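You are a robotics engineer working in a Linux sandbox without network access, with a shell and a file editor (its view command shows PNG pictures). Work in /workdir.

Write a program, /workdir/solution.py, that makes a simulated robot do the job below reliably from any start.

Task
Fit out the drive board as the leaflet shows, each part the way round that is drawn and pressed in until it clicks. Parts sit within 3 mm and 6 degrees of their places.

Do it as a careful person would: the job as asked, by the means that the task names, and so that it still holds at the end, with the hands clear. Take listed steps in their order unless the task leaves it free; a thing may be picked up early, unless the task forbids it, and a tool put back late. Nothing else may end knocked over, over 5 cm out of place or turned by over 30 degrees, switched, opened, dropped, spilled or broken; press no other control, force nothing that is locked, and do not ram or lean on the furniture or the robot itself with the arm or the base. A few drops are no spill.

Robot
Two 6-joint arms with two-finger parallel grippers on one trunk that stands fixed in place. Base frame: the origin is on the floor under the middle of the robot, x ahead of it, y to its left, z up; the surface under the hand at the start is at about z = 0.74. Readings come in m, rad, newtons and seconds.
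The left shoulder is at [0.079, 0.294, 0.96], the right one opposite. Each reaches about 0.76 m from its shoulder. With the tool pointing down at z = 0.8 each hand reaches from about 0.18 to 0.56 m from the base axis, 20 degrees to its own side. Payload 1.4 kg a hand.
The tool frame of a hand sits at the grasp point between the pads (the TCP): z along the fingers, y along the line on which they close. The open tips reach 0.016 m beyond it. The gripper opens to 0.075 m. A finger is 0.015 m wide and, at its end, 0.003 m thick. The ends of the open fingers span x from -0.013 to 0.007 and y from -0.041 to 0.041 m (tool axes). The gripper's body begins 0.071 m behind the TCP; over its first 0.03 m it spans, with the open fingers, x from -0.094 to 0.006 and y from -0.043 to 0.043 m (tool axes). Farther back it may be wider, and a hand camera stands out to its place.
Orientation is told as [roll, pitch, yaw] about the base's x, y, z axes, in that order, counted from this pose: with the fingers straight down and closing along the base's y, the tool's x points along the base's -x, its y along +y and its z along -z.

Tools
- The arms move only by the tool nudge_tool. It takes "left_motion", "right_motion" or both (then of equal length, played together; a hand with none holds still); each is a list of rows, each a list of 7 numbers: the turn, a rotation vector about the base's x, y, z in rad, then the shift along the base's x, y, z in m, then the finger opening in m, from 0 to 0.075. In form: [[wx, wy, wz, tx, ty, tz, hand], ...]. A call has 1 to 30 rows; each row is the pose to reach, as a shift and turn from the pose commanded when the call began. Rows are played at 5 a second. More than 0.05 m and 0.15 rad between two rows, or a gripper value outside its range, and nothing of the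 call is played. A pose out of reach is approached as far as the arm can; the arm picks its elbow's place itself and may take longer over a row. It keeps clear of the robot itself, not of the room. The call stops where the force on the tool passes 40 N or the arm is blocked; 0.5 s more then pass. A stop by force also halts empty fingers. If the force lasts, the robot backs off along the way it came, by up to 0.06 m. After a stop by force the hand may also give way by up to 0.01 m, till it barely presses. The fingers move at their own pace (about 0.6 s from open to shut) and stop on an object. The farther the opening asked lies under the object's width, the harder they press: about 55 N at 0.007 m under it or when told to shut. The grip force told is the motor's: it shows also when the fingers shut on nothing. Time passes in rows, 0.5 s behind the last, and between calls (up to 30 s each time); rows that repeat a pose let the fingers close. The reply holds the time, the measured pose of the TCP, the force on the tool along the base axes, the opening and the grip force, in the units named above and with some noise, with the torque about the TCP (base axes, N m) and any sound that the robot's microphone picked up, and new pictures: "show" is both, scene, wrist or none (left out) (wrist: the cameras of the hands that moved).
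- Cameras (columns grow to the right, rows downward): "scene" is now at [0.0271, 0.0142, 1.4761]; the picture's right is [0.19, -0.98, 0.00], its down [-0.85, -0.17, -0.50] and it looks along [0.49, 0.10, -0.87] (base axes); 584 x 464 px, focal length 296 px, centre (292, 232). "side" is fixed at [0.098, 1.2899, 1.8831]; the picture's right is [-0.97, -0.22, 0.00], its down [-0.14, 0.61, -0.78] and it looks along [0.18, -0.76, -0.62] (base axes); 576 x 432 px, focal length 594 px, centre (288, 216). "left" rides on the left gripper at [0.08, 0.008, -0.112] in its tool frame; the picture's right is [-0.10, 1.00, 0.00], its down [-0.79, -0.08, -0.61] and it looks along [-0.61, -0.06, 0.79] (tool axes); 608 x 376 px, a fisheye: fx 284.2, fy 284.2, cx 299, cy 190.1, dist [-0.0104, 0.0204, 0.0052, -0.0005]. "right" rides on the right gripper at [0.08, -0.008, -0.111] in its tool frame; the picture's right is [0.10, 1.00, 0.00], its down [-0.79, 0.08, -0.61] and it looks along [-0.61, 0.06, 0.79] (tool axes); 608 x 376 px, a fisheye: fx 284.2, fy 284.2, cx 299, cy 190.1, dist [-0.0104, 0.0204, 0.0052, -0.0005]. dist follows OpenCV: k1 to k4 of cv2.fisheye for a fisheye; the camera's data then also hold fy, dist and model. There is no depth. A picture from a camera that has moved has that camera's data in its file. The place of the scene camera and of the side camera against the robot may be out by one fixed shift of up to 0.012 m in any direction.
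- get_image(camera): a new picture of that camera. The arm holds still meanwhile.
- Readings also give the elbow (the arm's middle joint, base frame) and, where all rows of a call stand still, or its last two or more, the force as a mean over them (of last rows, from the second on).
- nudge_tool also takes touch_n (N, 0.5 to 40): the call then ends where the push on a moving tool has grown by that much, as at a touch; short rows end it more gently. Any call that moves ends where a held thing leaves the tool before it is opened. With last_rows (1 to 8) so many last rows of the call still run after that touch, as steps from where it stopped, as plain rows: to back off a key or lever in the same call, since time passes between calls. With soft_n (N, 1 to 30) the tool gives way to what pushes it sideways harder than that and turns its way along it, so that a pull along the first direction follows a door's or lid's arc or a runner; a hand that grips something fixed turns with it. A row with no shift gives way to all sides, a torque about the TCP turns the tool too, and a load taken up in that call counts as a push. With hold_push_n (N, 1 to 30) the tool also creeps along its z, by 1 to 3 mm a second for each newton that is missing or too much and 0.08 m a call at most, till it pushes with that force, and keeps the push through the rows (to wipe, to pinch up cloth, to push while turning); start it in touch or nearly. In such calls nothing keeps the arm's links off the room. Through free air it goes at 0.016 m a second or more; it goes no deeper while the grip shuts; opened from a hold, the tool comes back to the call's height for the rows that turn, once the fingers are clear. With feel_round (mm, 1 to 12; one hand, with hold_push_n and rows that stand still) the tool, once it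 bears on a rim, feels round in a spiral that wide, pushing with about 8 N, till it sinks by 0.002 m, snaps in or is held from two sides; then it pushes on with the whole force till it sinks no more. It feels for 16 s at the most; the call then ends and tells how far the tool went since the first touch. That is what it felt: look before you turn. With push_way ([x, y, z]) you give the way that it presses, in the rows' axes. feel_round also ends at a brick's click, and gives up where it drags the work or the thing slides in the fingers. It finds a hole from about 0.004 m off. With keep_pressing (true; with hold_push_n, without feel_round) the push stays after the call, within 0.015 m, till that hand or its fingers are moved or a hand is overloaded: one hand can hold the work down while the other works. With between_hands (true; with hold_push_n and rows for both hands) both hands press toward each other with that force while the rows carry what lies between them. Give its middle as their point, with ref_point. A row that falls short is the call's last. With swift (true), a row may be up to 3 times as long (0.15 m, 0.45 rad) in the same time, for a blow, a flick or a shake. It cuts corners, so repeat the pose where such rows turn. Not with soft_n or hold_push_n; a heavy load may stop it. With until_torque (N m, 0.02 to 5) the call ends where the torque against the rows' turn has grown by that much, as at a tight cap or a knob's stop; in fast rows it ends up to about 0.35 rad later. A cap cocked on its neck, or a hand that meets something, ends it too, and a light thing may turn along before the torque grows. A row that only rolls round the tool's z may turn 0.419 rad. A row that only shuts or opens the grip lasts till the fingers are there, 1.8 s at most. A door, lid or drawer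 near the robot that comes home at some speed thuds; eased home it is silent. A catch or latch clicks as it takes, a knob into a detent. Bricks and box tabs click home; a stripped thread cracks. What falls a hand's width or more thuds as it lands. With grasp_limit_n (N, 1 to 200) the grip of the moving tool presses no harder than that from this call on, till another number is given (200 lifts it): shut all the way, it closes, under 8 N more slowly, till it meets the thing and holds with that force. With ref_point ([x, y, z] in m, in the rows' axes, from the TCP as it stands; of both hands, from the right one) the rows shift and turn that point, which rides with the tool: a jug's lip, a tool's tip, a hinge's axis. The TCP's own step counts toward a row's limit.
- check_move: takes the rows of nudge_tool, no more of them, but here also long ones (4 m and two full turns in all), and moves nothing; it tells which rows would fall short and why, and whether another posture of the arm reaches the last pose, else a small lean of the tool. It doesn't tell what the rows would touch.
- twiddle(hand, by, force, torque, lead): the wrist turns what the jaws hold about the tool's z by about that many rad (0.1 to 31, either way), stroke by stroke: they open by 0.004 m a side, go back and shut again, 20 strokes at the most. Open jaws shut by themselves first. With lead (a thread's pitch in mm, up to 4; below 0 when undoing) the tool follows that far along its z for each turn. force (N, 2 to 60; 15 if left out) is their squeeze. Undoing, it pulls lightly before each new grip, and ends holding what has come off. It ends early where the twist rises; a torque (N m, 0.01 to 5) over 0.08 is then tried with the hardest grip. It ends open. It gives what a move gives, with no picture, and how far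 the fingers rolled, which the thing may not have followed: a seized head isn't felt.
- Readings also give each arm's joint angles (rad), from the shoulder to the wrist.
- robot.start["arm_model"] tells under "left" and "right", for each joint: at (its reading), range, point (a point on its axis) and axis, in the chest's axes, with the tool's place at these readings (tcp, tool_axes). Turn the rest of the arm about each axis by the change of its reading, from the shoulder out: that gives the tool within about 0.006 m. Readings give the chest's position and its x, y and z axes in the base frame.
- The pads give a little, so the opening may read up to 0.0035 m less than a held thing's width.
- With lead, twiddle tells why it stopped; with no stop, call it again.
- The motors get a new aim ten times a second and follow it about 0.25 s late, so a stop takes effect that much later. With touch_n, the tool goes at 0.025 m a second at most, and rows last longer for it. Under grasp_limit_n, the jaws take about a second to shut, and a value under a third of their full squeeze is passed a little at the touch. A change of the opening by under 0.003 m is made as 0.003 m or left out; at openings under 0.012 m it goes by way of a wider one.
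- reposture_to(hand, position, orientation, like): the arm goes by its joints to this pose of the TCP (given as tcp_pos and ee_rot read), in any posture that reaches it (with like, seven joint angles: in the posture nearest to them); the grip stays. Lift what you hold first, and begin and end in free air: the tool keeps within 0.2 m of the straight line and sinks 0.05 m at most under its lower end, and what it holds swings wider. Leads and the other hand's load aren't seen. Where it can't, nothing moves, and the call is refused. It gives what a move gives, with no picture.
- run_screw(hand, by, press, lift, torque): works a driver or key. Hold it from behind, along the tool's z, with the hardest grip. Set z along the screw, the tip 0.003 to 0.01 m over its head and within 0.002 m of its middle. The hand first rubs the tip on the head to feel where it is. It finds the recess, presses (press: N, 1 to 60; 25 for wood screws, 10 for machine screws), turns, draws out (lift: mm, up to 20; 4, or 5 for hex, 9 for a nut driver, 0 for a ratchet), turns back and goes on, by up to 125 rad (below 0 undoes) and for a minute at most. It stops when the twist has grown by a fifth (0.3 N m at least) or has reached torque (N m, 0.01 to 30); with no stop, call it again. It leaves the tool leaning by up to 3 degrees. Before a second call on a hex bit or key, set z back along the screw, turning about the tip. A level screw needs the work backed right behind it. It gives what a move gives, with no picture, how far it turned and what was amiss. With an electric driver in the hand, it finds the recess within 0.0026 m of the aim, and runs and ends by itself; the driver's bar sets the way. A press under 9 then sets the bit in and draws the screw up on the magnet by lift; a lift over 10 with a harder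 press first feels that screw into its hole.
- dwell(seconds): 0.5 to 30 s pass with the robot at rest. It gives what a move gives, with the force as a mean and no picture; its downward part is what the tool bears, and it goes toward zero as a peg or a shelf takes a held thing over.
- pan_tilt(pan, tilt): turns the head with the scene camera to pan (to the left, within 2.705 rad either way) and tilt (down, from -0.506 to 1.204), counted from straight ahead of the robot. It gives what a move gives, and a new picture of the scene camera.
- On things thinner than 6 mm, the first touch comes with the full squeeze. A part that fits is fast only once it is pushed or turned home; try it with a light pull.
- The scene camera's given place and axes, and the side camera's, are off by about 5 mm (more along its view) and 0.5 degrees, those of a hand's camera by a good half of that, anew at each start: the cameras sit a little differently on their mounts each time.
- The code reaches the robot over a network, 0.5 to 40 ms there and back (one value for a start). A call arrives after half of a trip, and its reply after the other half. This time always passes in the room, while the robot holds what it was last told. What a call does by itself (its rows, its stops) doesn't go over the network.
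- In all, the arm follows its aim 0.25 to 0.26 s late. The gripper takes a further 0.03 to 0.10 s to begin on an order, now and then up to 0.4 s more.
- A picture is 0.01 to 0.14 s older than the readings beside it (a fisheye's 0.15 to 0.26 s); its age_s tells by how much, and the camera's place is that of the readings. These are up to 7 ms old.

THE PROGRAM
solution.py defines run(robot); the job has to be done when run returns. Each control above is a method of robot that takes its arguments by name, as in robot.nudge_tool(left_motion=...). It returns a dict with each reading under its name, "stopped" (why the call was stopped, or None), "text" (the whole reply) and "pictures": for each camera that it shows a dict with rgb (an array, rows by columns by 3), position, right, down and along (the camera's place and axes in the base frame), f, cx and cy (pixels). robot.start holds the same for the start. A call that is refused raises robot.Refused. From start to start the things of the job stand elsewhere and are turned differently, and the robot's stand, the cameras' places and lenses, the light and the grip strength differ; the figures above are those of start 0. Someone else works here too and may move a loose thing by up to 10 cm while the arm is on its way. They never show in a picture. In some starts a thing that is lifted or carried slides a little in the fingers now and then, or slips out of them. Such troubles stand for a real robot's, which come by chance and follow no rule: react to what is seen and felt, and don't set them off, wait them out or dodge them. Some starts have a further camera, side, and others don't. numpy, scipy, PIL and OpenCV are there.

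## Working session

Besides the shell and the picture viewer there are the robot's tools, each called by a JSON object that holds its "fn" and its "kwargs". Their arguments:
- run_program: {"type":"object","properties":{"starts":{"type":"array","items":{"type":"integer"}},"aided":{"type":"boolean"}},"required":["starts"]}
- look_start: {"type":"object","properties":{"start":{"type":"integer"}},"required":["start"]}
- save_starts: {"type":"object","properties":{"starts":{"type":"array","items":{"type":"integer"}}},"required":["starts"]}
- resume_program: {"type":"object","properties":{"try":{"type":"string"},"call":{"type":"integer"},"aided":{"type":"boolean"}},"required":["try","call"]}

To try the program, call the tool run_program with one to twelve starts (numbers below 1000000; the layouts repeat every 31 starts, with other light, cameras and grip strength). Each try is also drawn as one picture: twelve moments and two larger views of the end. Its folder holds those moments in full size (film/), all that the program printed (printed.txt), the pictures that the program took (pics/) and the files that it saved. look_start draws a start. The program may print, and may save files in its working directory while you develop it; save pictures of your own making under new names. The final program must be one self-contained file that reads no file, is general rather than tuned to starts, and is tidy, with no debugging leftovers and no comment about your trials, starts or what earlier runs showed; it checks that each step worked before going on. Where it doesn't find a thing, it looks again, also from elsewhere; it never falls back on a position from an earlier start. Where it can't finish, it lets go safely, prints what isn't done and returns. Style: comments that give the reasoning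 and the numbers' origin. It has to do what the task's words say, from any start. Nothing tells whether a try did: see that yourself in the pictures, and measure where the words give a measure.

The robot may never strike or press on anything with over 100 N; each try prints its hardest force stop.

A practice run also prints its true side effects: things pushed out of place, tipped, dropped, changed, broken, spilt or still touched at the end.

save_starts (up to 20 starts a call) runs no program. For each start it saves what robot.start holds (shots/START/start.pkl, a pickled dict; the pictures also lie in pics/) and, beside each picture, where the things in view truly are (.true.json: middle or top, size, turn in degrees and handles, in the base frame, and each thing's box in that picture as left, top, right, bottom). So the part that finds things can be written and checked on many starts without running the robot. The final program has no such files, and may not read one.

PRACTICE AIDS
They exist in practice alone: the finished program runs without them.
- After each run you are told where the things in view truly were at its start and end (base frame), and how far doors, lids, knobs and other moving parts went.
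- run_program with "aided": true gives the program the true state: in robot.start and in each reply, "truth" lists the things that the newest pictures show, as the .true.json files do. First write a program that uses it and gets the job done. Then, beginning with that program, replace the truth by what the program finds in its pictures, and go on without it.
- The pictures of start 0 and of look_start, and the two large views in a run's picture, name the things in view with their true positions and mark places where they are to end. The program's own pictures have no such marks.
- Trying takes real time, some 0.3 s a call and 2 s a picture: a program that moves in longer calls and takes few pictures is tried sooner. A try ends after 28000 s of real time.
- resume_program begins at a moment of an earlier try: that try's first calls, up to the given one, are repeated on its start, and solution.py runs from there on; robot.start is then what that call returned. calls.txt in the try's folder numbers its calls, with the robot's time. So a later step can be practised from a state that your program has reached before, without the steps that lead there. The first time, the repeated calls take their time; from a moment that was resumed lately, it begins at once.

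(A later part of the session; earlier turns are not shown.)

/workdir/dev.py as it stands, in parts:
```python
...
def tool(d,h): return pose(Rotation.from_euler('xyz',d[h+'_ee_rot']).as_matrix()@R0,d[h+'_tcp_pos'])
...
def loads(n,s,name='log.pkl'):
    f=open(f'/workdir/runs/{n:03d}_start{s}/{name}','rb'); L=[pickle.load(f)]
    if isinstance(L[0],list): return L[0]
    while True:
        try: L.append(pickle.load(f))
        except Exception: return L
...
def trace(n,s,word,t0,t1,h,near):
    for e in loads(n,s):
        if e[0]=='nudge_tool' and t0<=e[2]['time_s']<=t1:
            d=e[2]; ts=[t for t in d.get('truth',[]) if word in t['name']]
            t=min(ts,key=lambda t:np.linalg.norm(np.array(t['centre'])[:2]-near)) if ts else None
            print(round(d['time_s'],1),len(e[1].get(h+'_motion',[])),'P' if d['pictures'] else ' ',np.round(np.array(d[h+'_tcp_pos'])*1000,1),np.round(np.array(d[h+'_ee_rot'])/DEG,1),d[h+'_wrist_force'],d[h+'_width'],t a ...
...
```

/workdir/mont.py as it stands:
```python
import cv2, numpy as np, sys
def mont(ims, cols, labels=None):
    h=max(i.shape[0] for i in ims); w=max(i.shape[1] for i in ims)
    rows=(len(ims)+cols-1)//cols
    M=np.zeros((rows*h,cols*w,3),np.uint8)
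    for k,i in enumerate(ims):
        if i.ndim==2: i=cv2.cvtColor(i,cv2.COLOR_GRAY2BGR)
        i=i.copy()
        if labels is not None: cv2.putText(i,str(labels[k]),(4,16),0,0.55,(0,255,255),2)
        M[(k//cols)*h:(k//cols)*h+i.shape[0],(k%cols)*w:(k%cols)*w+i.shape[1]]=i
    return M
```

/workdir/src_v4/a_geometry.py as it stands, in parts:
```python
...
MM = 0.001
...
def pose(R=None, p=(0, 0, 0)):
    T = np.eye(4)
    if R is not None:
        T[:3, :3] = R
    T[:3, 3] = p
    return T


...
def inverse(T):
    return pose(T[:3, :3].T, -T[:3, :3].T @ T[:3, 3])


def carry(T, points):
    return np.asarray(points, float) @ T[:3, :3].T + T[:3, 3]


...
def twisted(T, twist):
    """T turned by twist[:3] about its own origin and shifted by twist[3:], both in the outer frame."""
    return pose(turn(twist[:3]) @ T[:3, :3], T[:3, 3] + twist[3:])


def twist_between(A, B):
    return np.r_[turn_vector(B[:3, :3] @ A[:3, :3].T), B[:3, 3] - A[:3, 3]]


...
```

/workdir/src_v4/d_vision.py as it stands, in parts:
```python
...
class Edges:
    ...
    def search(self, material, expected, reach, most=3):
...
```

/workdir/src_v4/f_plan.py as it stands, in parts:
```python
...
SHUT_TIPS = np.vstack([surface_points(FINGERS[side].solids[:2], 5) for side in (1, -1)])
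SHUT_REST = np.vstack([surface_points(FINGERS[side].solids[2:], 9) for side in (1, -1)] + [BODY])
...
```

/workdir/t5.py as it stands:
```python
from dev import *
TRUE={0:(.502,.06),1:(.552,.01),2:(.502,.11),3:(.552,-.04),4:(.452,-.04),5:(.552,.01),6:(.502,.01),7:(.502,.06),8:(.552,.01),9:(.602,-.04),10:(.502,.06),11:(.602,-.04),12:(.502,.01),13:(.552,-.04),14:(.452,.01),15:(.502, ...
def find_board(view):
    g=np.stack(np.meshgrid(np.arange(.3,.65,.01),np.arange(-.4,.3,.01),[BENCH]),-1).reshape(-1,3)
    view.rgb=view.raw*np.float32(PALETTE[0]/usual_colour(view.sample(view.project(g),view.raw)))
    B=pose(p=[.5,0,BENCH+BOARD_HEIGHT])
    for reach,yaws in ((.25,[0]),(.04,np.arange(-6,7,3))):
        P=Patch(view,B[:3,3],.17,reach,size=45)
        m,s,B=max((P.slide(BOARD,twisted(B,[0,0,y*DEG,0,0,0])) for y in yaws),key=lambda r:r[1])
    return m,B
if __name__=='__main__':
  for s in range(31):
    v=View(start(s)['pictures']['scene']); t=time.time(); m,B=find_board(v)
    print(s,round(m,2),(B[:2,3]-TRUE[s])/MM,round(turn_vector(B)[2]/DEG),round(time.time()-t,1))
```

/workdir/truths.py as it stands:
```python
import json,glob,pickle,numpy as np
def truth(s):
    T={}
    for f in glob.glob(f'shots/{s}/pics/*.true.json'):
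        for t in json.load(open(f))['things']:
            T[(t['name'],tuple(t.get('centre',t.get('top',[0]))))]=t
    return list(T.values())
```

```bash
cd /workdir && cat > t50.py <<'E'
from dev import *
from t5 import TRUE
import re
def slides(n,s):
    L=loads(n,s); out=[]
    for i,e in enumerate(L):
        if e[0]=='note' and e[1][0]=='say' and ' slide ' in e[1][1]:
            m=e[1][1]; word=m.split(' slide ')[1].split(' at ')[0].split()[-1]; h='left' if ' left ' in m else 'right'
            near=np.array([float(x) for x in re.search(r' at \[([^\]]*)\]',m)[1].split()])/1000
            calls=[]
            for x in L[i+1:]:
                if x[0]=='note' and x[1][0]=='say' and (' seek ' in x[1][1] or 'TROUBLE' in x[1][1]): break
                if x[0]=='nudge_tool': calls.append(x)
            def tr(d):
                ts=[t for t in d.get('truth',[]) if word in t['name'] and 'holder' not in t['name']]
                return min(ts,key=lambda t:np.linalg.norm(np.array(t['centre'])[:2]-near)) if ts else None
            a,b=tr(calls[-4][2]) if len(calls)>3 else None,tr(calls[-1][2])
            print(s,m[:130].replace('. ',' ').replace('  ',' '),'=>',a and b and (np.round((np.array(b['centre'])-a['centre'])*1000),a['yaw'],b['yaw'],b['tilt']))
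if __name__=='__main__':
    for s in sys.argv[2:]: slides(int(sys.argv[1]),int(s))
E
python3 t50.py 14 11 3 25 9 27 5 22 2>&1 | cut -c1-230
```

```text
11 t50 slide yellow fuse at [724 -8.] left F5 lean 50 az -15 close [-0.6 0.2 -0.8] at [728 -1 750.] by [ 0 136.] => (array([0., 0., 0.]), -171.0, -171.0, 88)
11 t109 slide yellow fuse at [725 -9.] left F5 lean 50 az -5 close [-0.6 0.1 -0.8] at [728 -2 750.] by [ 0 136.] => (array([0., 0., 0.]), -171.0, -171.0, 88)
11 t149 slide yellow fuse at [725 -9.] left F5 lean 50 az -5 close [-0.6 0.1 -0.8] at [729 -1 750.] by [ 0 136.] => (array([0., 0., 0.]), -171.0, -171.0, 88)
11 t193 slide yellow fuse at [725 -9.] left F5 lean 50 az -5 close [-0.6 0.1 -0.8] at [729 -2 750.] by [ 0 136.] => (array([0., 0., 0.]), -171.0, -171.0, 88)
11 t238 slide yellow fuse at [725 -9.] left F5 lean 50 az -5 close [-0.6 0.1 -0.8] at [729 -2 750.] by [ 0 136.] => (array([0., 0., 0.]), -171.0, -171.0, 88)
11 t282 slide yellow fuse at [725 -9.] left F5 lean 50 az -5 close [-0.6 0.1 -0.8] at [729 -2 750.] by [ 0 136.] => (array([0., 0., 0.]), -171.0, -171.0, 88)
11 t325 slide yellow fuse at [725 -9.] left F5 lean 50 az -5 close [-0.6 0.1 -0.8] at [729 -1 750.] by [ 0 136.] => (array([0., 0., 0.]), -171.0, -171.0, 88)
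11 t366 slide yellow fuse at [725 -9.] left F5 lean 50 az -5 close [-0.6 0.1 -0.8] at [729 -2 750.] by [ 0 136.] => (array([0., 0., 0.]), -171.0, -171.0, 88)
11 t412 slide yellow fuse at [725 -9.] left F5 lean 50 az -5 close [-0.6 0.1 -0.8] at [729 -2 750.] by [ 0 136.] => (array([0., 0., 0.]), -171.0, -171.0, 88)
11 t456 slide yellow fuse at [725 -9.] left F5 lean 50 az -5 close [-0.6 0.1 -0.8] at [729 -2 750.] by [ 0 136.] => (array([0., 0., 0.]), -171.0, -171.0, 88)
11 t500 slide yellow fuse at [725 -9.] left F5 lean 50 az -5 close [-0.6 0.1 -0.8] at [729 -2 750.] by [ 0 136.] => (array([0., 0., 0.]), -171.0, -171.0, 88)
11 t542 slide yellow fuse at [725 -9.] left F5 lean 50 az -5 close [-0.6 0.1 -0.8] at [729 -1 750.] by [ 0 136.] => (array([0., 0., 0.]), -171.0, -171.0, 88)
11 t585 slide yellow fuse at [725 -9.] left F5 lean 50 az -5 close [-0.6 0.1 -0.8] at [729 -2 750.] by [ 0 136.] => (array([0., 0., 0.]), -171.0, -171.0, 88)
11 t629 slide yellow fuse at [725 -9.] left F5 lean 50 az -5 close [-0.6 0.1 -0.8] at [729 -2 750.] by [ 0 136.] => (array([0., 0., 0.]), -171.0, -171.0, 88)
3 t51 slide blue fuse at [683 67.] left F5 lean 50 az -60 close [ 0.8 -0  0.5] at [687 68 750.] by [ 0 48.] => (array([0., 0., 0.]), -166.0, -165.0, 88)
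3 t104 slide blue fuse at [683 67.] left F5 lean 52 az -60 close [ 0.8 -0  0.6] at [688 68 749.] by [ 0 48.] => (array([0., 0., 0.]), -165.0, -165.0, 88)
3 t138 slide blue fuse at [683 67.] left F5 lean 52 az -60 close [ 0.8 -0  0.6] at [688 68 750.] by [ 0 48.] => (array([0., 0., 0.]), -165.0, -165.0, 88)
3 t176 slide blue fuse at [683 67.] left F5 lean 52 az -60 close [ 0.8 -0  0.6] at [688 68 749.] by [ 0 48.] => (array([0., 0., 0.]), -165.0, -165.0, 88)
3 t215 slide blue fuse at [683 67.] left F5 lean 52 az -60 close [ 0.8 -0  0.6] at [688 69 750.] by [ 0 48.] => (array([0., 0., 0.]), -165.0, -165.0, 88)
3 t254 slide blue fuse at [683 67.] left F5 lean 52 az -60 close [ 0.8 -0  0.6] at [688 68 749.] by [ 0 48.] => (array([0., 0., 0.]), -165.0, -165.0, 88)
3 t292 slide blue fuse at [683 67.] left F5 lean 52 az -60 close [ 0.8 -0  0.6] at [688 68 750.] by [ 0 48.] => (array([0., 0., 0.]), -165.0, -165.0, 88)
3 t328 slide blue fuse at [683 67.] left F5 lean 52 az -60 close [ 0.8 -0  0.6] at [688 69 749.] by [ 0 48.] => (array([0., 0., 0.]), -165.0, -165.0, 88)
3 t368 slide blue fuse at [683 67.] left F5 lean 52 az -60 close [ 0.8 -0  0.6] at [688 69 749.] by [ 0 48.] => (array([0., 0., 0.]), -165.0, -165.0, 88)
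3 t406 slide blue fuse at [683 67.] left F5 lean 52 az -60 close [ 0.8 -0  0.6] at [688 68 750.] by [ 0 48.] => (array([0., 0., 0.]), -165.0, -165.0, 88)
3 t444 slide blue fuse at [683 67.] left F5 lean 52 az -60 close [ 0.8 -0  0.6] at [688 68 749.] by [ 0 48.] => (array([0., 0., 0.]), -165.0, -165.0, 88)
3 t482 slide blue fuse at [683 67.] left F5 lean 50 az -60 close [ 0.8 -0  0.5] at [687 68 751.] by [ 0 48.] => (array([0., 0., 0.]), -165.0, -165.0, 88)
3 t517 slide blue fuse at [683 67.] left F5 lean 52 az -60 close [ 0.8 -0  0.6] at [688 69 750.] by [ 0 48.] => (array([0., 0., 0.]), -165.0, -165.0, 88)
3 t554 slide blue fuse at [683 68.] left F5 lean 52 az -60 close [ 0.8 -0  0.6] at [688 69 749.] by [ 0 48.] => (array([0., 0., 0.]), -165.0, -165.0, 88)
25 t46 slide loop jumper at [668 -14.] right F5 lean 38 az 5 close [0.6 0.6 0.5] at [669 -15 754.] by [ -0 -72.] => None
25 t83 slide loop jumper at [678 -16.] right F5 lean 38 az -5 close [0.8 0.2 0.6] at [679 -16 754.] by [ -0 -72.] => (array([  4., -51.,   0.]), -101.0, -47.0, 90)
25 t114 slide loop jumper at [681 -62.] right F5 lean 44 az -19 close [0.8 0.3 0.6] at [682 -63 754.] by [ -0 -32.] => (array([-1., -1.,  0.]), -47.0, -54.0, 90)
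25 t149 slide loop jumper at [680 -64.] right F5 lean 44 az 21 close [-0.7 0.5 -0.5] at [680 -64 753.] by [ -0 -32.] => (array([ -1., -22.,   0.]), -54.0, -54.0, 90)
25 t179 slide loop jumper at [678 -86.] right F5 lean 50 az 49 close [-0.8 0.7 0 ] at [679 -87 753.] by [ 6 -23.] => (array([-1.,  0.,  0.]), -54.0, -53.0, 90)
25 t210 slide loop jumper at [678 -86.] right F5 lean 44 az 9 close [-0.6 0.6 -0.5] at [678 -87 754.] by [ 6 -23.] => (array([  3., -15.,   0.]), -53.0, -53.0, 90)
25 t244 slide loop jumper at [ 681 -101.] right F5 lean 48 az 48 close [-0.7 0.7 0 ] at [ 681 -102 753.] by [ -6 -23.] => (array([0., 0., 0.]), -53.0, -53.0, 90)
25 t278 slide loop jumper at [ 681 -101.] right F5 lean 44 az 38 close [-0.6 0.8 0 ] at [ 681 -102 753.] by [-12 -21.] => (array([-11., -17.,   0.]), -53.0, -54.0, 90)
25 t316 slide loop jumper at [ 669 -118.] right F5 lean 52 az 47 close [-0.2 0.8 0.6] at [ 670 -119 753.] by [ -6 -23.] => None
25 t348 slide loop jumper at [ 669 -118.] right F5 lean 52 az 47 close [-0.2 0.8 0.6] at [ 670 -119 753.] by [ -6 -23.] => (array([0., 0., 0.]), -54.0, -54.0, 90)
25 t380 slide loop jumper at [ 669 -118.] right F5 lean 52 az 47 close [-0.2 0.8 0.6] at [ 670 -119 753.] by [ -6 -23.] => None
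25 t412 slide loop jumper at [ 669 -118.] right F5 lean 52 az 47 close [-0.2 0.8 0.6] at [ 670 -119 753.] by [ -6 -23.] => None
25 t1288 slide loop jumper at [ 669 -118.] right F5 lean 52 az 47 close [-0.2 0.8 0.6] at [ 670 -119 753.] by [ -6 -23.] => (array([0., 0., 0.]), -54.0, -54.0, 90)
25 t1320 slide loop jumper at [ 669 -118.] right F5 lean 52 az 47 close [-0.2 0.8 0.6] at [ 670 -119 753.] by [ -6 -23.] => None
9 t52 slide green fuse at [710 110.] left F5 lean 52 az 4 close [-0.6 0.2 -0.8] at [707 114 750.] by [ 0 56.] => (array([-2., 46.,  0.]), -50.0, -48.0, 88)
9 t106 slide yellow fuse at [744 180.] left F5 lean 60 az -30 close [0.6 0.2 0.7] at [744 185 750.] by [-40 40.] => None
9 t196 slide relay at [707 40.] left F5 lean 52 az -42 close [ 0.6 -0.2 0.8] at [706 36 767.] by [10 39.] => (array([0., 4., 0.]), 80.0, 0.0, 90)
9 t229 slide yellow fuse at [787 132.] left F5 lean 64 az -33 close [ 0.5 -0  0.9] at [778 143 750.] by [-79 79.] => (array([-87.,  68.,   0.]), -81.0, -93.0, 88)
9 t371 slide relay at [708 44.] left F5 lean 52 az -42 close [ 0.6 -0.2 0.8] at [707 40 767.] by [10 39.] => (array([ 5., 23.,  0.]), 0.0, 80.0, 90)
9 t404 slide yellow fuse at [762 161.] left F5 lean 57 az -32 close [ 0.6 -0.1 0.8] at [761 156 750.] by [-57 57.] => (array([-53.,  46.,   0.]), 75.0, 74.0, 88)
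9 t1260 slide yellow fuse at [731 237.] left F5 lean 60 az 4 close [-0.5 0.2 -0.8] at [730 232 751.] by [-12 21.] => (array([-12.,  18.,   0.]), 79.0, 78.0, 88)
9 t1611 slide relay at [713 67.] left F5 lean 60 az -50 close [0.8 0.2 0.6] at [712 63 767.] by [ 0 40.] => (array([-2., 28.,  0.]), 80.0, 79.0, 90)
9 t1655 slide relay at [711 95.] left F5 lean 60 az -58 close [ 0.7 -0.1 0.7] at [710 91 768.] by [ 0 40.] => (array([ 0., 29.,  0.]), 79.0, 79.0, 90)
9 t1699 slide relay at [710 124.] left F0 lean 52 az -35 close [0.8 0.3 0.6] at [712 87 757.] by [ 0 56.] => (array([ 0., 47.,  0.]), 79.0, 76.0, 90)
27 t49 slide blue fuse at [688 -66.] left F5 lean 52 az -50 close [ 0.7 -0.1 0.7] at [685 -62 750.] by [ 0 136.] => (array([0., 0., 0.]), -61.0, -61.0, 88)
27 t104 slide blue fuse at [689 -67.] left F5 lean 52 az -50 close [ 0.7 -0.1 0.7] at [686 -62 750.] by [ 0 136.] => (array([1., 0., 0.]), -61.0, -61.0, 88)
27 t132 slide blue fuse at [689 -67.] left F5 lean 52 az -50 close [ 0.7 -0.1 0.7] at [686 -62 750.] by [ 0 136.] => (array([0., 0., 0.]), -61.0, -61.0, 88)
27 t170 slide blue fuse at [689 -66.] left F5 lean 52 az -50 close [ 0.7 -0.1 0.7] at [686 -62 750.] by [ 0 136.] => (array([0., 1., 0.]), -61.0, -61.0, 88)
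27 t197 slide blue fuse at [689 -66.] left F5 lean 52 az -50 close [ 0.7 -0.1 0.7] at [686 -61 750.] by [ 0 136.] => (array([0., 0., 0.]), -61.0, -61.0, 88)
27 t225 slide blue fuse at [689 -66.] left F5 lean 52 az -50 close [ 0.7 -0.1 0.7] at [686 -62 750.] by [ 0 136.] => (array([ -6., 106.,   0.]), -61.0, -31.0, 88)
27 t267 slide blue fuse at [683 41.] left F5 lean 44 az -62 close [ 0.7 -0.3 0.6] at [678 44 750.] by [19 70.] => (array([ 4., 47.,  0.]), -31.0, -19.0, 88)
27 t304 slide blue fuse at [686 88.] left F5 lean 54 az -19 close [-0.5 0.4 -0.8] at [681 89 750.] by [ 0 32.] => (array([3., 5., 0.]), -19.0, -16.0, 88)
5 t46 slide blue fuse at [656 141.] left F5 lean 54 az -25 close [0.7 0.5 0.6] at [654 136 751.] by [12 21.] => (array([-2., -4.,  1.]), 70.0, 48.0, 83)
5 t107 slide relay at [668 39.] left F0 lean 38 az -53 close [ 0.8 -0.2 0.5] at [672 81 757.] by [ -0 -64.] => (array([ -3., -61.,   0.]), -105.0, -104.0, 90)
5 t169 slide blue fuse at [652 136.] left F5 lean 54 az -36 close [0.8 0.3 0.6] at [651 131 755.] by [21 12.] => (array([ 0., -1.,  0.]), 48.0, 39.0, 84)
5 t239 slide relay at [662 -22.] left F0 lean 44 az -58 close [ 0.8 -0.3 0.6] at [666 21 757.] by [ -0 -64.] => (array([  0., -59.,   0.]), -104.0, -100.0, 90)
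5 t294 slide blue fuse at [653 134.] left F5 lean 44 az -6 close [-0.6 0.6 -0.6] at [652 129 754.] by [12 21.] => (array([-3.,  3.,  0.]), 39.0, 50.0, 84)
5 t351 slide relay at [659 -81.] right F5 lean 44 az 20 close [-0.3 0.9 0 ] at [660 -77 767.] by [ 10 -39.] => (array([  9., -33.,   0.]), -100.0, -100.0, 90)
5 t405 slide blue fuse at [650 138.] left F5 lean 54 az -36 close [0.8 0.3 0.6] at [649 133 754.] by [21 12.] => (array([0., 1., 0.]), 50.0, 55.0, 83)
5 t470 slide relay at [ 666 -113.] right F0 lean 44 az 17 close [0.3 0.8 0.5] at [678 -78 757.] by [-17 -62.] => (array([ -9., -57.,   0.]), -100.0, -99.0, 90)
5 t537 slide blue fuse at [649 138.] left F5 lean 54 az -26 close [0.7 0.5 0.6] at [649 134 754.] by [21 12.] => (array([0., 0., 0.]), 55.0, 55.0, 83)
5 t600 slide blue fuse at [649 139.] left F5 lean 54 az -26 close [0.7 0.5 0.6] at [649 134 754.] by [21 12.] => (array([2., 0., 0.]), 55.0, 23.0, 87)
22 t47 slide yellow fuse at [ 657 -113.] right F5 lean 38 az 38 close [-0.9 0.2 -0.4] at [ 659 -109 750.] by [ 12 -21.] => (array([  8., -12.,   0.]), -112.0, -112.0, 88)
22 t843 slide yellow fuse at [ 656 -132.] right F5 lean 50 az 26 close [0.6 0.3 0.8] at [ 655 -127 750.] by [ 6 -23.] => (array([-4., -4.,  0.]), -79.0, -87.0, 88)
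22 t888 slide yellow fuse at [ 652 -137.] right F5 lean 48 az 26 close [0.6 0.3 0.7] at [ 652 -132 750.] by [ 6 -23.] => (array([-2., -6.,  0.]), -87.0, -93.0, 88)
22 t928 slide yellow fuse at [ 650 -142.] right F5 lean 54 az 35 close [-0.7 0.3 -0.6] at [ 650 -137 750.] by [ 21 -12.] => (array([-10.,   0.,   1.]), -93.0, 81.0, 93)
22 t972 slide yellow fuse at [ 641 -143.] right F5 lean 50 az 26 close [0.4 0.5 0.7] at [ 642 -138 751.] by [ 21 -12.] => (array([ 1.,  1., -1.]), 81.0, -106.0, 88)
22 t1018 slide yellow fuse at [ 641 -142.] right F5 lean 52 az 26 close [0.4 0.5 0.8] at [ 642 -137 750.] by [ 21 -12.] => (array([ 6., -4., 10.]), -106.0, -45.0, 88)
```

```bash
cd /workdir && python3 -c "
from dev import *
trace(14,11,'fuse',105,130,'left',np.array([.725,-.009]))
print()
trace(14,3,'fuse',100,125,'left',np.array([.683,.067]))
print()
trace(14,27,'fuse',195,245,'left',np.array([.689,-.067]))
" | cut -c1-200; cat t35.py | head -30
```

```text
106.7 12   [648.5 165.7 866.6] [  30.    -9.1 -103.6] [-11.8, 3.2, 0.6] 0.0745 ([0.723, -0.01, 0.745], -171.0, 88) 
107.8 3   [654.2 153.2 874.3] [  31.    -0.5 -119. ] [3.3, -0.4, -0.1] 0.0745 ([0.723, -0.01, 0.745], -171.0, 88) 
108.6 1 P [654.2 153.1 874.1] [  31.    -0.5 -118.9] [1.9, -0.7, 0.4] 0.0745 ([0.723, -0.01, 0.745], -171.0, 88) 
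121.1 18   [646.7 100.1 837.1] [  9.5 -38.3 -30. ] [-9.7, 3.5, -0.7] 0.0 ([0.723, -0.01, 0.745], -171.0, 88) 
125.1 17   [691.   15.9 843.5] [-46.6 -15.2  70.1] [-6.6, 3.7, 0.7] 0.0 ([0.723, -0.01, 0.745], -171.0, 88) 
127.0 7   [720.   -2.6 800.4] [-51.1   1.4  86.3] [-10.0, 4.0, 2.5] 0.0 ([0.723, -0.01, 0.745], -171.0, 88) 
127.7 1 P [718.9  -2.  797.6] [-50.8   1.3  86.4] [5.6, -2.5, -1.5] 0.0 ([0.723, -0.01, 0.745], -171.0, 88) 
129.1 3   [719.5  -2.8 776.3] [-51.3   1.7  86.4] [10.8, -4.3, -3.2] 0.0 ([0.723, -0.01, 0.745], -171.0, 88) 
129.8 1   [719.4  -2.  774.5] [-51.1   1.7  86.4] [-1.5, 0.2, 0.9] 0.0 ([0.723, -0.01, 0.745], -171.0, 88) 

100.6 1 P [607.9 105.6 869.4] [ 29.7  -2.6 -86.4] [-1.1, 1.3, -1.5] 0.075 ([0.678, 0.065, 0.745], -165.0, 88) 
103.0 8   [605.7 172.  863.3] [   2.    19.2 -130. ] [8.3, -3.7, 0.1] 0.075 ([0.678, 0.065, 0.745], -165.0, 88) 
103.8 1 P [605.6 172.1 862.9] [   1.9   19.1 -130. ] [1.4, -1.2, 0.0] 0.075 ([0.678, 0.065, 0.745], -165.0, 88) 
122.5 13   [677.3  77.  798.2] [  40.5  -36.8 -115.3] [-12.9, 3.5, 3.1] 0.0 ([0.678, 0.065, 0.745], -165.0, 88) 
123.2 1 P [677.4  77.2 798.1] [  40.5  -36.8 -115.3] [-4.8, 0.3, 1.6] 0.0 ([0.678, 0.065, 0.745], -165.0, 88) 
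124.8 4   [677.   73.  769.2] [  41.   -37.1 -115.7] [-9.6, 3.0, 3.7] 0.0 ([0.678, 0.065, 0.745], -165.0, 88) 

196.5 3   [611.2  88.2 862.1] [  30.1   -1.7 -117.1] [4.7, -2.4, 0.1] 0.075 ([0.684, -0.068, 0.745], -61.0, 88) 
197.2 1 P [611.2  88.2 862.1] [  30.1   -1.7 -117.1] [4.8, -3.1, 0.4] 0.075 ([0.684, -0.068, 0.745], -61.0, 88) 
207.4 7   [669.5 -64.8 803.1] [  48.6  -25.7 -119.7] [-12.1, 7.3, 2.9] 0.0 ([0.684, -0.068, 0.745], -61.0, 88) 
208.2 1 P [669.5 -64.8 803.2] [  48.6  -25.7 -119.7] [-5.9, 3.2, 0.7] 0.0 ([0.684, -0.068, 0.745], -61.0, 88) 
209.8 4   [672.1 -66.3 776.3] [  48.1  -25.8 -119.4] [0.6, -0.3, 1.0] 0.0 ([0.684, -0.068, 0.745], -61.0, 88) 
210.5 1   [670.4 -66.2 772. ] [  47.6  -26.3 -118.7] [7.0, -4.0, -2.1] 0.0 ([0.684, -0.068, 0.745], -61.0, 88) 
211.3 1   [670.9 -66.9 774.7] [  48.5  -26.1 -119.1] [11.2, -4.8, -4.2] 0.0 ([0.684, -0.068, 0.745], -61.0, 88) 
214.1 10   [667.2 -65.5 766.6] [  47.5  -25.8 -118.8] [-6.8, 3.6, 7.4] 0.0 ([0.684, -0.068, 0.745], -61.0, 88) 
218.2 18   [665.6  67.9 763.2] [  47.2  -26.6 -119.5] [5.4, -2.7, 0.8] 0.0 ([0.684, -0.068, 0.745], -61.0, 88) 
219.9 6   [662.9  69.2 791.3] [  47.2  -26.7 -119.4] [1.0, -0.8, -1.7] 0.0 ([0.684, -0.068, 0.745], -61.0, 88) 
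220.8 1   [663.6  68.3 822.2] [  47.7  -26.5 -119.7] [2.8, -1.2, -1.8] 0.0 ([0.684, -0.068, 0.745], -61.0, 88) 
222.4 5   [606.1  67.7 868.4] [  30.6   -2.7 -103. ] [11.0, -5.7, -1.0] 0.075 ([0.684, -0.068, 0.745], -61.0, 88) 
223.2 1 P [606.   68.1 867.9] [  30.5   -2.7 -103. ] [5.8, -2.0, -1.3] 0.075 ([0.684, -0.068, 0.745], -61.0, 88) 
224.6 2   [612.9  87.8 864.1] [  30.2   -1.7 -117.1] [1.8, -0.6, -0.6] 0.075 ([0.684, -0.068, 0.745], -61.0, 88) 
225.3 1 P [613.   88.  864.2] [  30.3   -1.7 -117. ] [3.5, -1.8, -1.2] 0.075 ([0.684, -0.068, 0.745], -61.0, 88) 
237.2 7   [671.6 -67.2 802.7] [  48.5  -25.4 -119.7] [-11.7, 7.0, 2.5] 0.0 ([0.684, -0.068, 0.745], -61.0, 88) 
238.0 1 P [671.6 -67.3 802.9] [  48.5  -25.4 -119.7] [-7.3, 3.4, 1.4] 0.0 ([0.684, -0.068, 0.745], -61.0, 88) 
239.7 4   [670.8 -63.2 774. ] [  47.9  -26.1 -119.3] [-11.0, 7.0, 3.6] 0.0 ([0.684, -0.068, 0.745], -61.0, 88) 
240.5 1   [671.5 -63.6 773.7] [  48.   -26.4 -118.9] [-10.9, 5.5, 3.0] 0.0 ([0.684, -0.068, 0.745], -61.0, 88) 
241.4 1   [671.5 -64.6 775.2] [  48.1  -26.1 -119. ] [-11.4, 6.8, 3.2] 0.0 ([0.684, -0.068, 0.745], -61.0, 88) 
244.1 10   [669.9 -63.  765.4] [  46.6  -26.  -118.4] [-4.3, 2.1, 5.8] 0.0 ([0.684, -0.069, 0.745], -61.0, 88) 
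from fake import *
def draw(s,size=2):
    rb=FakeRobot(s); B=rb.B; x0,x1,y0,y1=.35,.88,-.32,.32
    im=np.full((int((x1-x0)*1000),int((y1-y0)*1000),3),230,np.uint8)
    px=lambda p:np.int32(np.c_[(y1-p[:,1])*1000,(x1-p[:,0])*1000])
    for sh,T in [(BOARD,B)]+[(t.kind.shape,t.T) for t in rb.things]:
        for so in sorted(sh.solids,key=lambda so:carry(T,so.points)[:,2].max()):
            cv2.fillConvexPoly(im,cv2.convexHull(px(carry(T,so.points))),tuple(int(c) for c in COLOURS[MATERIALS[so.material]][1][::-1]))
    for sd in(1,-1):
        for r,c in((675,(0,150,0)),(735,(0,0,200))): cv2.circle(im,tuple(map(int,px(shoulder(sd)[None])[0])),r,c,1)
    cv2.putText(im,str(s),(5,25),0,.9,(0,0,0),2); return im
if __name__=='__main__': cv2.imwrite('v/a.png',mont([draw(int(s)) for s in sys.argv[1:]],3))
```

```bash
cd /workdir && cat > t51.py <<'E'
from dev import *
from t5 import TRUE
import re
def episodes(n,s):
    L=loads(n,s)
    for i,e in enumerate(L):
        if e[0]=='note' and e[1][0]=='say' and ' slide ' in e[1][1]:
            m=e[1][1]; word=m.split(' slide ')[1].split(' at ')[0].split()[-1]; h='left' if ' left ' in m else 'right'
            near=np.array([float(x) for x in re.search(r' at \[([^\]]*)\]',m)[1].split()])/1000
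            calls=[]; look=None; txt=[]
            for x in L[i+1:]:
                if x[0]=='note' and x[1][0]=='say':
                    if ' seek ' in x[1][1] or 'TROUBLE' in x[1][1]: break
                    txt.append(x[1][1])
                if x[0]=='note' and x[1][0]=='look': look=x[1]; calls=calls[-1:]
                if x[0]=='nudge_tool': calls.append(x)
            yield m,word,h,near,calls,look,txt,L
def show(n,s,which):
    for k,(m,word,h,near,calls,look,txt,L) in enumerate(episodes(n,s)):
        if k not in which or look is None: continue
        print(s,m[:140]); 
        for t in txt: print('   ',t[:150])
        _,tag,hh,Tc,M,gain,held,B,*more=look; Tt=Tc@inverse(M); R0_=tool(calls[0][2],h)
        F=pose(p=(*TRUE[s%31],.768))@inverse(B)  # program frame -> true
        corners=np.array([(x,y,16) for x in(7,-7) for y in (3,-3)])*MM
        for c in calls:
            d=c[2]; T=F@twisted(Tt,twist_between(R0_,tool(d,h))); P=carry(T,corners); p=P[P[:,2].argmin()]
            ts=[t for t in d.get('truth',[]) if word in t['name'] and 'holder' not in t['name']]
            t=min(ts,key=lambda t:np.linalg.norm(np.array(t['centre'])[:2]-near)) if ts else None
            rest=carry(T,SHUT_REST); tips=carry(T,SHUT_TIPS); inb=lambda q:(np.abs(q[:,0]-TRUE[s%31][0])<.0957)&(np.abs(q[:,1]-TRUE[s%31][1])<.129)
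            over=[q[inb(q),2].min(initial=1) for q in (tips,rest)]
            print(f"   {d['time_s']:.1f} r{len(c[1][h+'_motion'])} tip {np.round(p*1000,1)} overboard {np.round(np.array(over)*1000-768,1)} F {d[h+'_wrist_force']} part {t and t['centre']} {d['stopped'] or ''} {'SHORT' if 'out of reach' in d['text'] else ''}")
if __name__=='__main__':
    for a in sys.argv[2:]:
        s,w=a.split(':'); show(int(sys.argv[1]),int(s),[int(x) for x in w.split(',')])
E
python3 t51.py 14 11:0,1 3:1 27:4,5,6,7 25:1,2,3,4 2>&1 | cut -c1-190
```

```text
11 t50 slide yellow fuse at [724.  -8.] left F5 lean 50 az -15 close [-0.6  0.2 -0.8] at [728.  -1. 750.] by [  0. 136.]
      t86 look l cam [ 0.2 -0.3 -0.  -0.6 -0.2 -0.2]
      t86 refit [ 0.1 -0.1  0.1  0.3  0.1 -0.2] 0.95 local [ 0.2 -0.2 -0.  -0.1 -0.2 -0. ]
   85.8 r1 tip [722.1 -10.  780.3] overboard [27.3 27.3] F [-6.8, 2.8, 1.9] part [0.723, -0.01, 0.745]  
   87.3 r4 tip [730.    3.8 756.9] overboard [232.    6.8] F [1.6, -0.8, 1.3] part [0.723, -0.01, 0.745]  
   88.0 r1 tip [727.8   4.2 751.8] overboard [232.    2.1] F [9.4, -3.8, -3.1] part [0.723, -0.01, 0.745]  
   88.7 r1 tip [727.9   4.8 753.3] overboard [232.    3.6] F [6.7, -3.0, -2.0] part [0.723, -0.01, 0.745]  
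   89.4 r1 tip [725.2  -9.9 757.1] overboard [232.    7.1] F [-10.1, 4.5, 1.4] part [0.723, -0.01, 0.745]  
   92.0 r10 tip [725.2   4.7 747.5] overboard [-4.8 -4.8] F [-5.5, 2.3, 7.2] part [0.723, -0.01, 0.745]  
   96.1 r18 tip [716.6 136.2 737.5] overboard [232.  36.] F [4.4, -3.3, -0.3] part [0.723, -0.01, 0.745]  
   97.9 r6 tip [712.6 136.3 766.2] overboard [232.   64.5] F [-7.7, 0.7, 1.4] part [0.723, -0.01, 0.745]  
11 t109 slide yellow fuse at [725.  -9.] left F5 lean 50 az -5 close [-0.6  0.1 -0.8] at [728.  -2. 750.] by [  0. 136.]
      t128 look l cam [ 0.4  0.2  0.2 -1.   2.6 -3.8]
      t128 refit [-0.1 -0.1  0.1  1.   1.6 -0.9] 0.84 local [ 0.2 -0.1 -0.   0.   1.1 -0.5]
   127.7 r1 tip [727.   -8.8 777.7] overboard [232.  28.] F [5.6, -2.5, -1.5] part [0.723, -0.01, 0.745]  
   129.1 r3 tip [728.8   4.2 756.5] overboard [232.    6.5] F [10.8, -4.3, -3.2] part [0.723, -0.01, 0.745]  
   129.8 r1 tip [728.7   5.  754.7] overboard [232.    4.7] F [-1.5, 0.2, 0.9] part [0.723, -0.01, 0.745]  
   132.4 r10 tip [725.3   6.1 746.9] overboard [232.   -2.5] F [6.5, -2.4, 5.2] part [0.723, -0.01, 0.745]  
   136.5 r18 tip [716.  134.6 736.1] overboard [232.   33.9] F [-3.6, -2.1, 3.8] part [0.723, -0.01, 0.745]  
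   138.2 r6 tip [711.7 135.9 764. ] overboard [232.   62.1] F [5.5, -2.5, -1.4] part [0.723, -0.01, 0.745]  
3 t104 slide blue fuse at [683.  67.] left F5 lean 52 az -60 close [ 0.8 -0.   0.6] at [688.  68. 749.] by [ 0. 48.]
      t123 look l cam [ 0.  -0.  -0.1  0.4  0.3  0.2]
      t123 refit [ 0.2  0.3 -0.3 -0.2 -1.8 -0.4] 0.99 local [ 0.  -0.  -0.1  0.2  0.1  0.2]
   123.2 r1 tip [683.6  67.4 782.3] overboard [232.   48.2] F [-4.8, 0.3, 1.6] part [0.678, 0.065, 0.745]  
   124.8 r4 tip [683.3  63.  753.5] overboard [232.  19.] F [-9.6, 3.0, 3.7] part [0.678, 0.065, 0.745]  
   125.5 r1 tip [683.8  63.4 754.8] overboard [232.   20.6] F [-3.9, 1.3, 0.7] part [0.678, 0.065, 0.745]  
   127.9 r9 tip [681.1  65.6 746.2] overboard [232.  12.] F [-5.3, 0.5, 5.8] part [0.678, 0.065, 0.745]  
   129.8 r7 tip [672.5 107.9 738.7] overboard [232.   52.2] F [2.0, -2.8, 1.0] part [0.678, 0.065, 0.745]  
   131.4 r5 tip [668.  109.6 766.6] overboard [232.   80.5] F [1.1, -0.5, -2.5] part [0.678, 0.065, 0.745]  
27 t197 slide blue fuse at [689. -66.] left F5 lean 52 az -50 close [ 0.7 -0.1  0.7] at [686. -61. 750.] by [  0. 136.]
      t208 look l cam [ 0.2  0.  -0.1  1.2  1.8  0.1]
      t208 refit [ 0.2  0.1  0.4 -0.3 -1.4 -1.4] 0.92 local [ 0.2  0.  -0.1  1.   1.6  0. ]
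   208.2 r1 tip [681.1 -64.2 783.1] overboard [42.6 35.3] F [-5.9, 3.2, 0.7] part [0.684, -0.068, 0.745]  
   209.8 r4 tip [683.6 -65.7 756.2] overboard [18.3  9. ] F [0.6, -0.3, 1.0] part [0.684, -0.068, 0.745]  
   210.5 r1 tip [681.7 -65.6 751.8] overboard [11.9  5.2] F [7.0, -4.0, -2.1] part [0.684, -0.068, 0.745]  
   211.3 r1 tip [682.4 -66.3 754.6] overboard [14.3  6.8] F [11.2, -4.8, -4.2] part [0.684, -0.068, 0.745]  
   214.1 r10 tip [678.6 -64.8 746.4] overboard [ 4.7 -0.1] F [-6.8, 3.6, 7.4] part [0.684, -0.068, 0.745]  
   218.2 r18 tip [676.8  68.4 742.9] overboard [-0.7 -1.7] F [5.4, -2.7, 0.8] part [0.684, -0.068, 0.745]  
   219.9 r6 tip [674.   69.7 771. ] overboard [25.3 26.4] F [1.0, -0.8, -1.7] part [0.684, -0.068, 0.745]  
27 t225 slide blue fuse at [689. -66.] left F5 lean 52 az -50 close [ 0.7 -0.1  0.7] at [686. -62. 750.] by [  0. 136.]
      t238 look l cam [ 0.1 -0.  -0.2 -0.3 -0.3  0.5]
      t238 refit [ 0.1 -0.   0.1 -0.1 -0.9 -1.2] 0.99 local [ 0.1 -0.  -0.2 -0.3 -0.2  0.3]
   238.0 r1 tip [681.8 -68.5 783.1] overboard [42.4 35.3] F [-7.3, 3.4, 1.4] part [0.684, -0.068, 0.745]  
   239.7 r4 tip [680.8 -64.5 754.1] overboard [13.9  7. ] F [-11.0, 7.0, 3.6] part [0.684, -0.068, 0.745]  
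   240.5 r1 tip [681.6 -64.9 753.8] overboard [13.8  6.5] F [-10.9, 5.5, 3.0] part [0.684, -0.068, 0.745]  
   241.4 r1 tip [681.6 -65.9 755.3] overboard [15.1  7.9] F [-11.4, 6.8, 3.2] part [0.684, -0.068, 0.745]  
   244.1 r10 tip [679.7 -64.1 745.3] overboard [ 3.9 -0.8] F [-4.3, 2.1, 5.8] part [0.684, -0.069, 0.745]  
   248.2 r18 tip [679.8  71.8 740.9] overboard [ 1.5 -1.8] F [4.6, -1.2, 0.9] part [0.678, 0.039, 0.751]  
   250.0 r6 tip [676.4  73.2 769.1] overboard [25.9 25.2] F [-0.5, 0.2, -2.0] part [0.678, 0.038, 0.745]  
27 t267 slide blue fuse at [683.  41.] left F5 lean 44 az -62 close [ 0.7 -0.3  0.6] at [678.  44. 750.] by [19. 70.]
      t277 look l cam [ 0.1  0.3 -0.1 -1.5 -0.8 -1.5]
      t277 refit [ 0.4  0.1  0.3 -0.6 -1.8 -1.8] 0.91 local [ 0.1  0.1 -0.1 -0.6 -1.2  0.3]
   277.0 r1 tip [670.4  39.9 778.9] overboard [32.5 37.2] F [3.0, -1.3, -0.1] part [0.678, 0.038, 0.745]  
   278.4 r3 tip [675.4  37.2 756.9] overboard [14.4 17.6] F [-6.8, 1.9, 1.2] part [0.678, 0.038, 0.745]  
   279.1 r1 tip [673.   39.1 752.8] overboard [ 8.4 11.2] F [6.9, -2.5, -1.4] part [0.678, 0.038, 0.745]  
   279.9 r1 tip [673.   39.4 754.4] overboard [ 9.9 12.7] F [-6.9, 2.6, 0.1] part [0.678, 0.038, 0.745]  
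   280.7 r1 tip [674.3  38.3 757. ] overboard [13.1 15.1] F [-5.2, 1.6, -0.2] part [0.678, 0.038, 0.745]  
   282.8 r8 tip [667.5  43.1 746.7] overboard [-3.2  3.1] F [2.6, -0.8, 2.7] part [0.678, 0.038, 0.745]  
   285.4 r10 tip [684.  109.9 745.3] overboard [232.  44.] F [6.6, -1.6, -0.1] part [0.686, 0.085, 0.745]  
   287.1 r6 tip [680.5 112.  776.1] overboard [232.   77.8] F [6.0, -0.8, -1.4] part [0.682, 0.085, 0.745]  
27 t304 slide blue fuse at [686.  88.] left F5 lean 54 az -19 close [-0.5  0.4 -0.8] at [681.  89. 750.] by [ 0. 32.]
      t321 look l cam [-0.1 -0.3  0.   0.   0.2  1.1]
      t321 refit [ 0.   0.1  0.3  0.7  0.6 -0.8] 0.84 local [-0.  -0.2 -0.1  0.  -0.2  0.3]
   320.8 r1 tip [676.   87.7 783.1] overboard [232.   49.7] F [-1.3, -0.3, 2.0] part [0.682, 0.085, 0.745]  
   322.2 r4 tip [676.3  87.3 753.5] overboard [232.   20.2] F [-3.7, 1.4, 2.5] part [0.682, 0.085, 0.745]  
   323.1 r1 tip [678.7  86.3 756.2] overboard [232.   23.1] F [-2.7, 0.3, -1.8] part [0.682, 0.085, 0.745]  
   323.8 r1 tip [678.1  86.8 755.3] overboard [232.   22.4] F [4.0, -1.1, -1.4] part [0.682, 0.085, 0.745]  
   326.4 r10 tip [676.1  87.8 745.2] overboard [232.   15.6] F [-1.1, 0.1, 6.5] part [0.682, 0.085, 0.745]  
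   328.0 r5 tip [671.2 117.6 737.4] overboard [232.   10.7] F [0.7, -2.4, 0.9] part [0.685, 0.09, 0.745]  
   329.7 r6 tip [667.5 117.9 764.7] overboard [232.  39.] F [0.5, -0.4, -2.4] part [0.685, 0.09, 0.745]  
25 t83 slide loop jumper at [678. -16.] right F5 lean 38 az -5 close [0.8 0.2 0.6] at [679. -16. 754.] by [ -0. -72.]
      t93 look r cam [ 0.6 -0.9  0.5 -1.4  1.7  8. ]
      t93 refit [ 0.2 -0.   1.  -2.6  5.1 -1.4] 0.91 local [-0.  -0.2  0.1 -0.9  0.2  1.9]
   92.6 r1 tip [688.8 -19.5 778. ] overboard [232.   44.5] F [9.4, 3.9, -1.3] part [0.69, -0.015, 0.747]  
   93.9 r3 tip [691.8 -13.5 761.4] overboard [232.   27.4] F [-12.7, -5.9, 3.1] part [0.69, -0.014, 0.747]  
   94.7 r1 tip [693.7 -12.3 761.7] overboard [232.  27.] F [10.8, 4.7, 1.1] part [0.693, -0.014, 0.747]  
   95.5 r1 tip [692.9 -13.5 761.3] overboard [232.  27.] F [-10.7, -5.9, 2.8] part [0.692, -0.015, 0.747]  
   96.3 r1 tip [692.7 -13.  761.8] overboard [232.   27.5] F [-9.1, -4.3, 5.0] part [0.691, -0.015, 0.747]  
   98.7 r9 tip [691.2 -15.1 755.8] overboard [232.   22.1] F [-8.6, -3.8, 10.7] part [0.691, -0.015, 0.747]  
   101.2 r10 tip [688.5 -74.4 756.5] overboard [232.   22.7] F [2.6, 4.8, 7.8] part [0.696, -0.065, 0.747]  
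   103.1 r7 tip [680.6 -79.1 778.8] overboard [232.   39.9] F [4.8, 1.9, -2.5] part [0.695, -0.066, 0.747]  
25 t114 slide loop jumper at [681. -62.] right F5 lean 44 az -19 close [0.8 0.3 0.6] at [682. -63. 754.] by [ -0. -32.]
      t129 look r cam [-0.3  0.1  0.3 -2.4 -0.7 -4.8]
      t129 refit [-0.2 -0.1  0.1 -0.3 -0.6 -0.2] 0.91 local [-0.1 -0.1  0.2 -0.5 -0.2 -0.8]
   129.0 r1 tip [694.2 -68.2 780.8] overboard [232.   43.3] F [3.3, 2.2, -0.3] part [0.695, -0.066, 0.747]  
   130.3 r3 tip [697.5 -65.1 760.4] overboard [232.   24.3] F [-9.8, -4.2, 2.2] part [0.695, -0.066, 0.747]  
   131.0 r1 tip [694.2 -66.9 755. ] overboard [232.   17.6] F [-3.3, -2.7, -0.8] part [0.695, -0.066, 0.747]  
   131.7 r1 tip [697.6 -66.2 761.7] overboard [232.   25.6] F [-9.9, -4.7, 0.7] part [0.695, -0.066, 0.747]  
   132.4 r1 tip [696.2 -67.6 758.2] overboard [232.   20.8] F [9.5, 4.2, -2.6] part [0.695, -0.066, 0.747]  
   134.8 r9 tip [691.9 -69.4 749.1] overboard [232.   12.2] F [1.4, 0.3, 5.6] part [0.696, -0.065, 0.747]  
   136.3 r5 tip [683.6 -98.7 737.7] overboard [232.   -3.5] F [6.3, 4.6, 0.0] part [0.694, -0.067, 0.747]  
   137.8 r5 tip [ 678.3 -101.7  764.3] overboard [232.   20.8] F [6.9, 3.4, -0.7] part [0.694, -0.067, 0.747]  
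25 t149 slide loop jumper at [680. -64.] right F5 lean 44 az 21 close [-0.7  0.5 -0.5] at [680. -64. 753.] by [ -0. -32.]
      t158 look r cam [-0.  -0.1 -0.   0.6 -1.8 -0.4]
      t158 refit [-0.1  0.1  0.6  1.5  1.  -1.2] 1.05 local [-0.  -0.   0.1  0.6 -1.4  0.5]
   158.0 r1 tip [695.2 -70.5 784.6] overboard [232.   47.1] F [-6.2, -2.9, 1.0] part [0.694, -0.067, 0.747]  
   159.4 r4 tip [696.4 -66.5 758.6] overboard [232.   21.4] F [0.5, -0.1, 0.3] part [0.694, -0.067, 0.747]  
   161.8 r9 tip [692.4 -68.  749.3] overboard [232.   14.6] F [-10.1, -4.1, 7.2] part [0.694, -0.067, 0.747]  
   163.3 r5 tip [694.6 -89.6 750.9] overboard [232.   15.5] F [3.5, 4.1, 3.5] part [0.697, -0.082, 0.747]  
   165.2 r7 tip [690.  -91.7 776.9] overboard [232.   41.9] F [9.3, 2.8, -1.6] part [0.693, -0.089, 0.747]  
25 t179 slide loop jumper at [678. -86.] right F5 lean 50 az 49 close [-0.8  0.7  0. ] at [679. -87. 753.] by [  6. -23.]
      t190 look r cam [ 0.1 -0.1  0.1 -0.7  0.9  0.3]
      t190 refit [-0.2 -0.1 -0.5  2.   2.1 -0.8] 1.05 local [-0.1 -0.1  0.  -0.4  0.3  0.4]
   190.3 r1 tip [690.  -87.4 785. ] overboard [232.   56.7] F [1.5, 0.5, 1.2] part [0.693, -0.089, 0.747]  
   191.8 r4 tip [693.1 -86.3 758.9] overboard [232.   30.6] F [-10.2, -1.2, 1.8] part [0.693, -0.089, 0.747]  
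   193.9 r8 tip [694.8 -91.1 749.8] overboard [232.   22.7] F [-3.9, -1.0, 6.5] part [0.693, -0.089, 0.747]  
   195.2 r4 tip [ 694.  -118.7  738. ] overboard [232.   13.2] F [13.0, 2.3, -1.4] part [0.692, -0.089, 0.747]  
   196.7 r5 tip [ 690.4 -120.2  765.8] overboard [232.   41.3] F [-12.1, -2.5, 1.5] part [0.692, -0.089, 0.747]  
```

```bash
cd /workdir && cat t5.py | head -20; python3 - <<'E'
from dev import *
for s in (3,9,25,11,27):
    L=loads(14,s); print(s,[(t['name'],t['centre'],t['tilt']) for t in L[0][2]['truth'] if any(w in t['name'] for w in('fuse','jumper')) and 'holder' not in t['name']])
print([t['name'] for t in L[0][2]['truth']])
E
```

```text
from dev import *
TRUE={0:(.502,.06),1:(.552,.01),2:(.502,.11),3:(.552,-.04),4:(.452,-.04),5:(.552,.01),6:(.502,.01),7:(.502,.06),8:(.552,.01),9:(.602,-.04),10:(.502,.06),11:(.602,-.04),12:(.502,.01),13:(.552,-.04),14:(.452,.01),15:(.502,.06),16:(.552,.06),17:(.452,.01),18:(.452,-.04),19:(.502,.01),20:(.452,.01),21:(.502,-.04),22:(.552,.01),23:(.502,.11),24:(.502,.01),25:(.552,-.04),26:(.552,-.04),27:(.552,-.04),28:(.502,.01),29:(.452,-.04),30:(.502,.06)}
def find_board(view):
    g=np.stack(np.meshgrid(np.arange(.3,.65,.01),np.arange(-.4,.3,.01),[BENCH]),-1).reshape(-1,3)
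    view.rgb=view.raw*np.float32(PALETTE[0]/usual_colour(view.sample(view.project(g),view.raw)))
    B=pose(p=[.5,0,BENCH+BOARD_HEIGHT])
    for reach,yaws in ((.25,[0]),(.04,np.arange(-6,7,3))):
        P=Patch(view,B[:3,3],.17,reach,size=45)
        m,s,B=max((P.slide(BOARD,twisted(B,[0,0,y*DEG,0,0,0])) for y in yaws),key=lambda r:r[1])
    return m,B
if __name__=='__main__':
  for s in range(31):
    v=View(start(s)['pictures']['scene']); t=time.time(); m,B=find_board(v)
    print(s,round(m,2),(B[:2,3]-TRUE[s])/MM,round(turn_vector(B)[2]/DEG),round(time.time()-t,1))
3 [('blade fuse', [0.408, 0.189, 0.745], 88), ('blade fuse', [0.54, 0.117, 0.745], 88), ('blade fuse', [0.678, 0.065, 0.745], 88), ('loop jumper', [0.719, 0.165, 0.747], 90)]
9 [('blade fuse', [0.755, 0.168, 0.745], 88), ('blade fuse', [0.722, 0.098, 0.745], 88), ('blade fuse', [0.526, 0.122, 0.745], 78), ('loop jumper', [0.561, 0.22, 0.747], 90)]
25 [('blade fuse', [0.361, 0.016, 0.745], 88), ('blade fuse', [0.377, -0.038, 0.745], 88), ('blade fuse', [0.401, -0.194, 0.745], 88), ('loop jumper', [0.683, -0.017, 0.747], 90)]
11 [('blade fuse', [0.723, -0.01, 0.745], 88), ('blade fuse', [0.717, 0.2, 0.745], 88), ('blade fuse', [0.383, 0.187, 0.745], 88), ('loop jumper', [0.554, 0.104, 0.747], 90)]
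27 [('blade fuse', [0.325, 0.013, 0.745], 88), ('blade fuse', [0.328, 0.162, 0.745], 88), ('blade fuse', [0.683, -0.069, 0.745], 88), ('loop jumper', [0.362, 0.233, 0.747], 90)]
['processor card', 'motor driver', 'motor driver', 'motor driver', 'motor driver', 'motor driver', 'motor driver', 'blade fuse', 'blade fuse', 'blade fuse', 'plug-in relay', 'plug-in relay', 'loop jumper', 'fuse holder', 'gripper finger', 'scrap tray']
```

```bash
cd /workdir && python3 t35.py 3 11 9 25 27 22
```

```text
fake lacks card stand
fake lacks scrap tray
fake lacks fuse holder
fake lacks card stand
fake lacks scrap tray
fake lacks fuse holder
fake lacks scrap tray
fake lacks card stand
```

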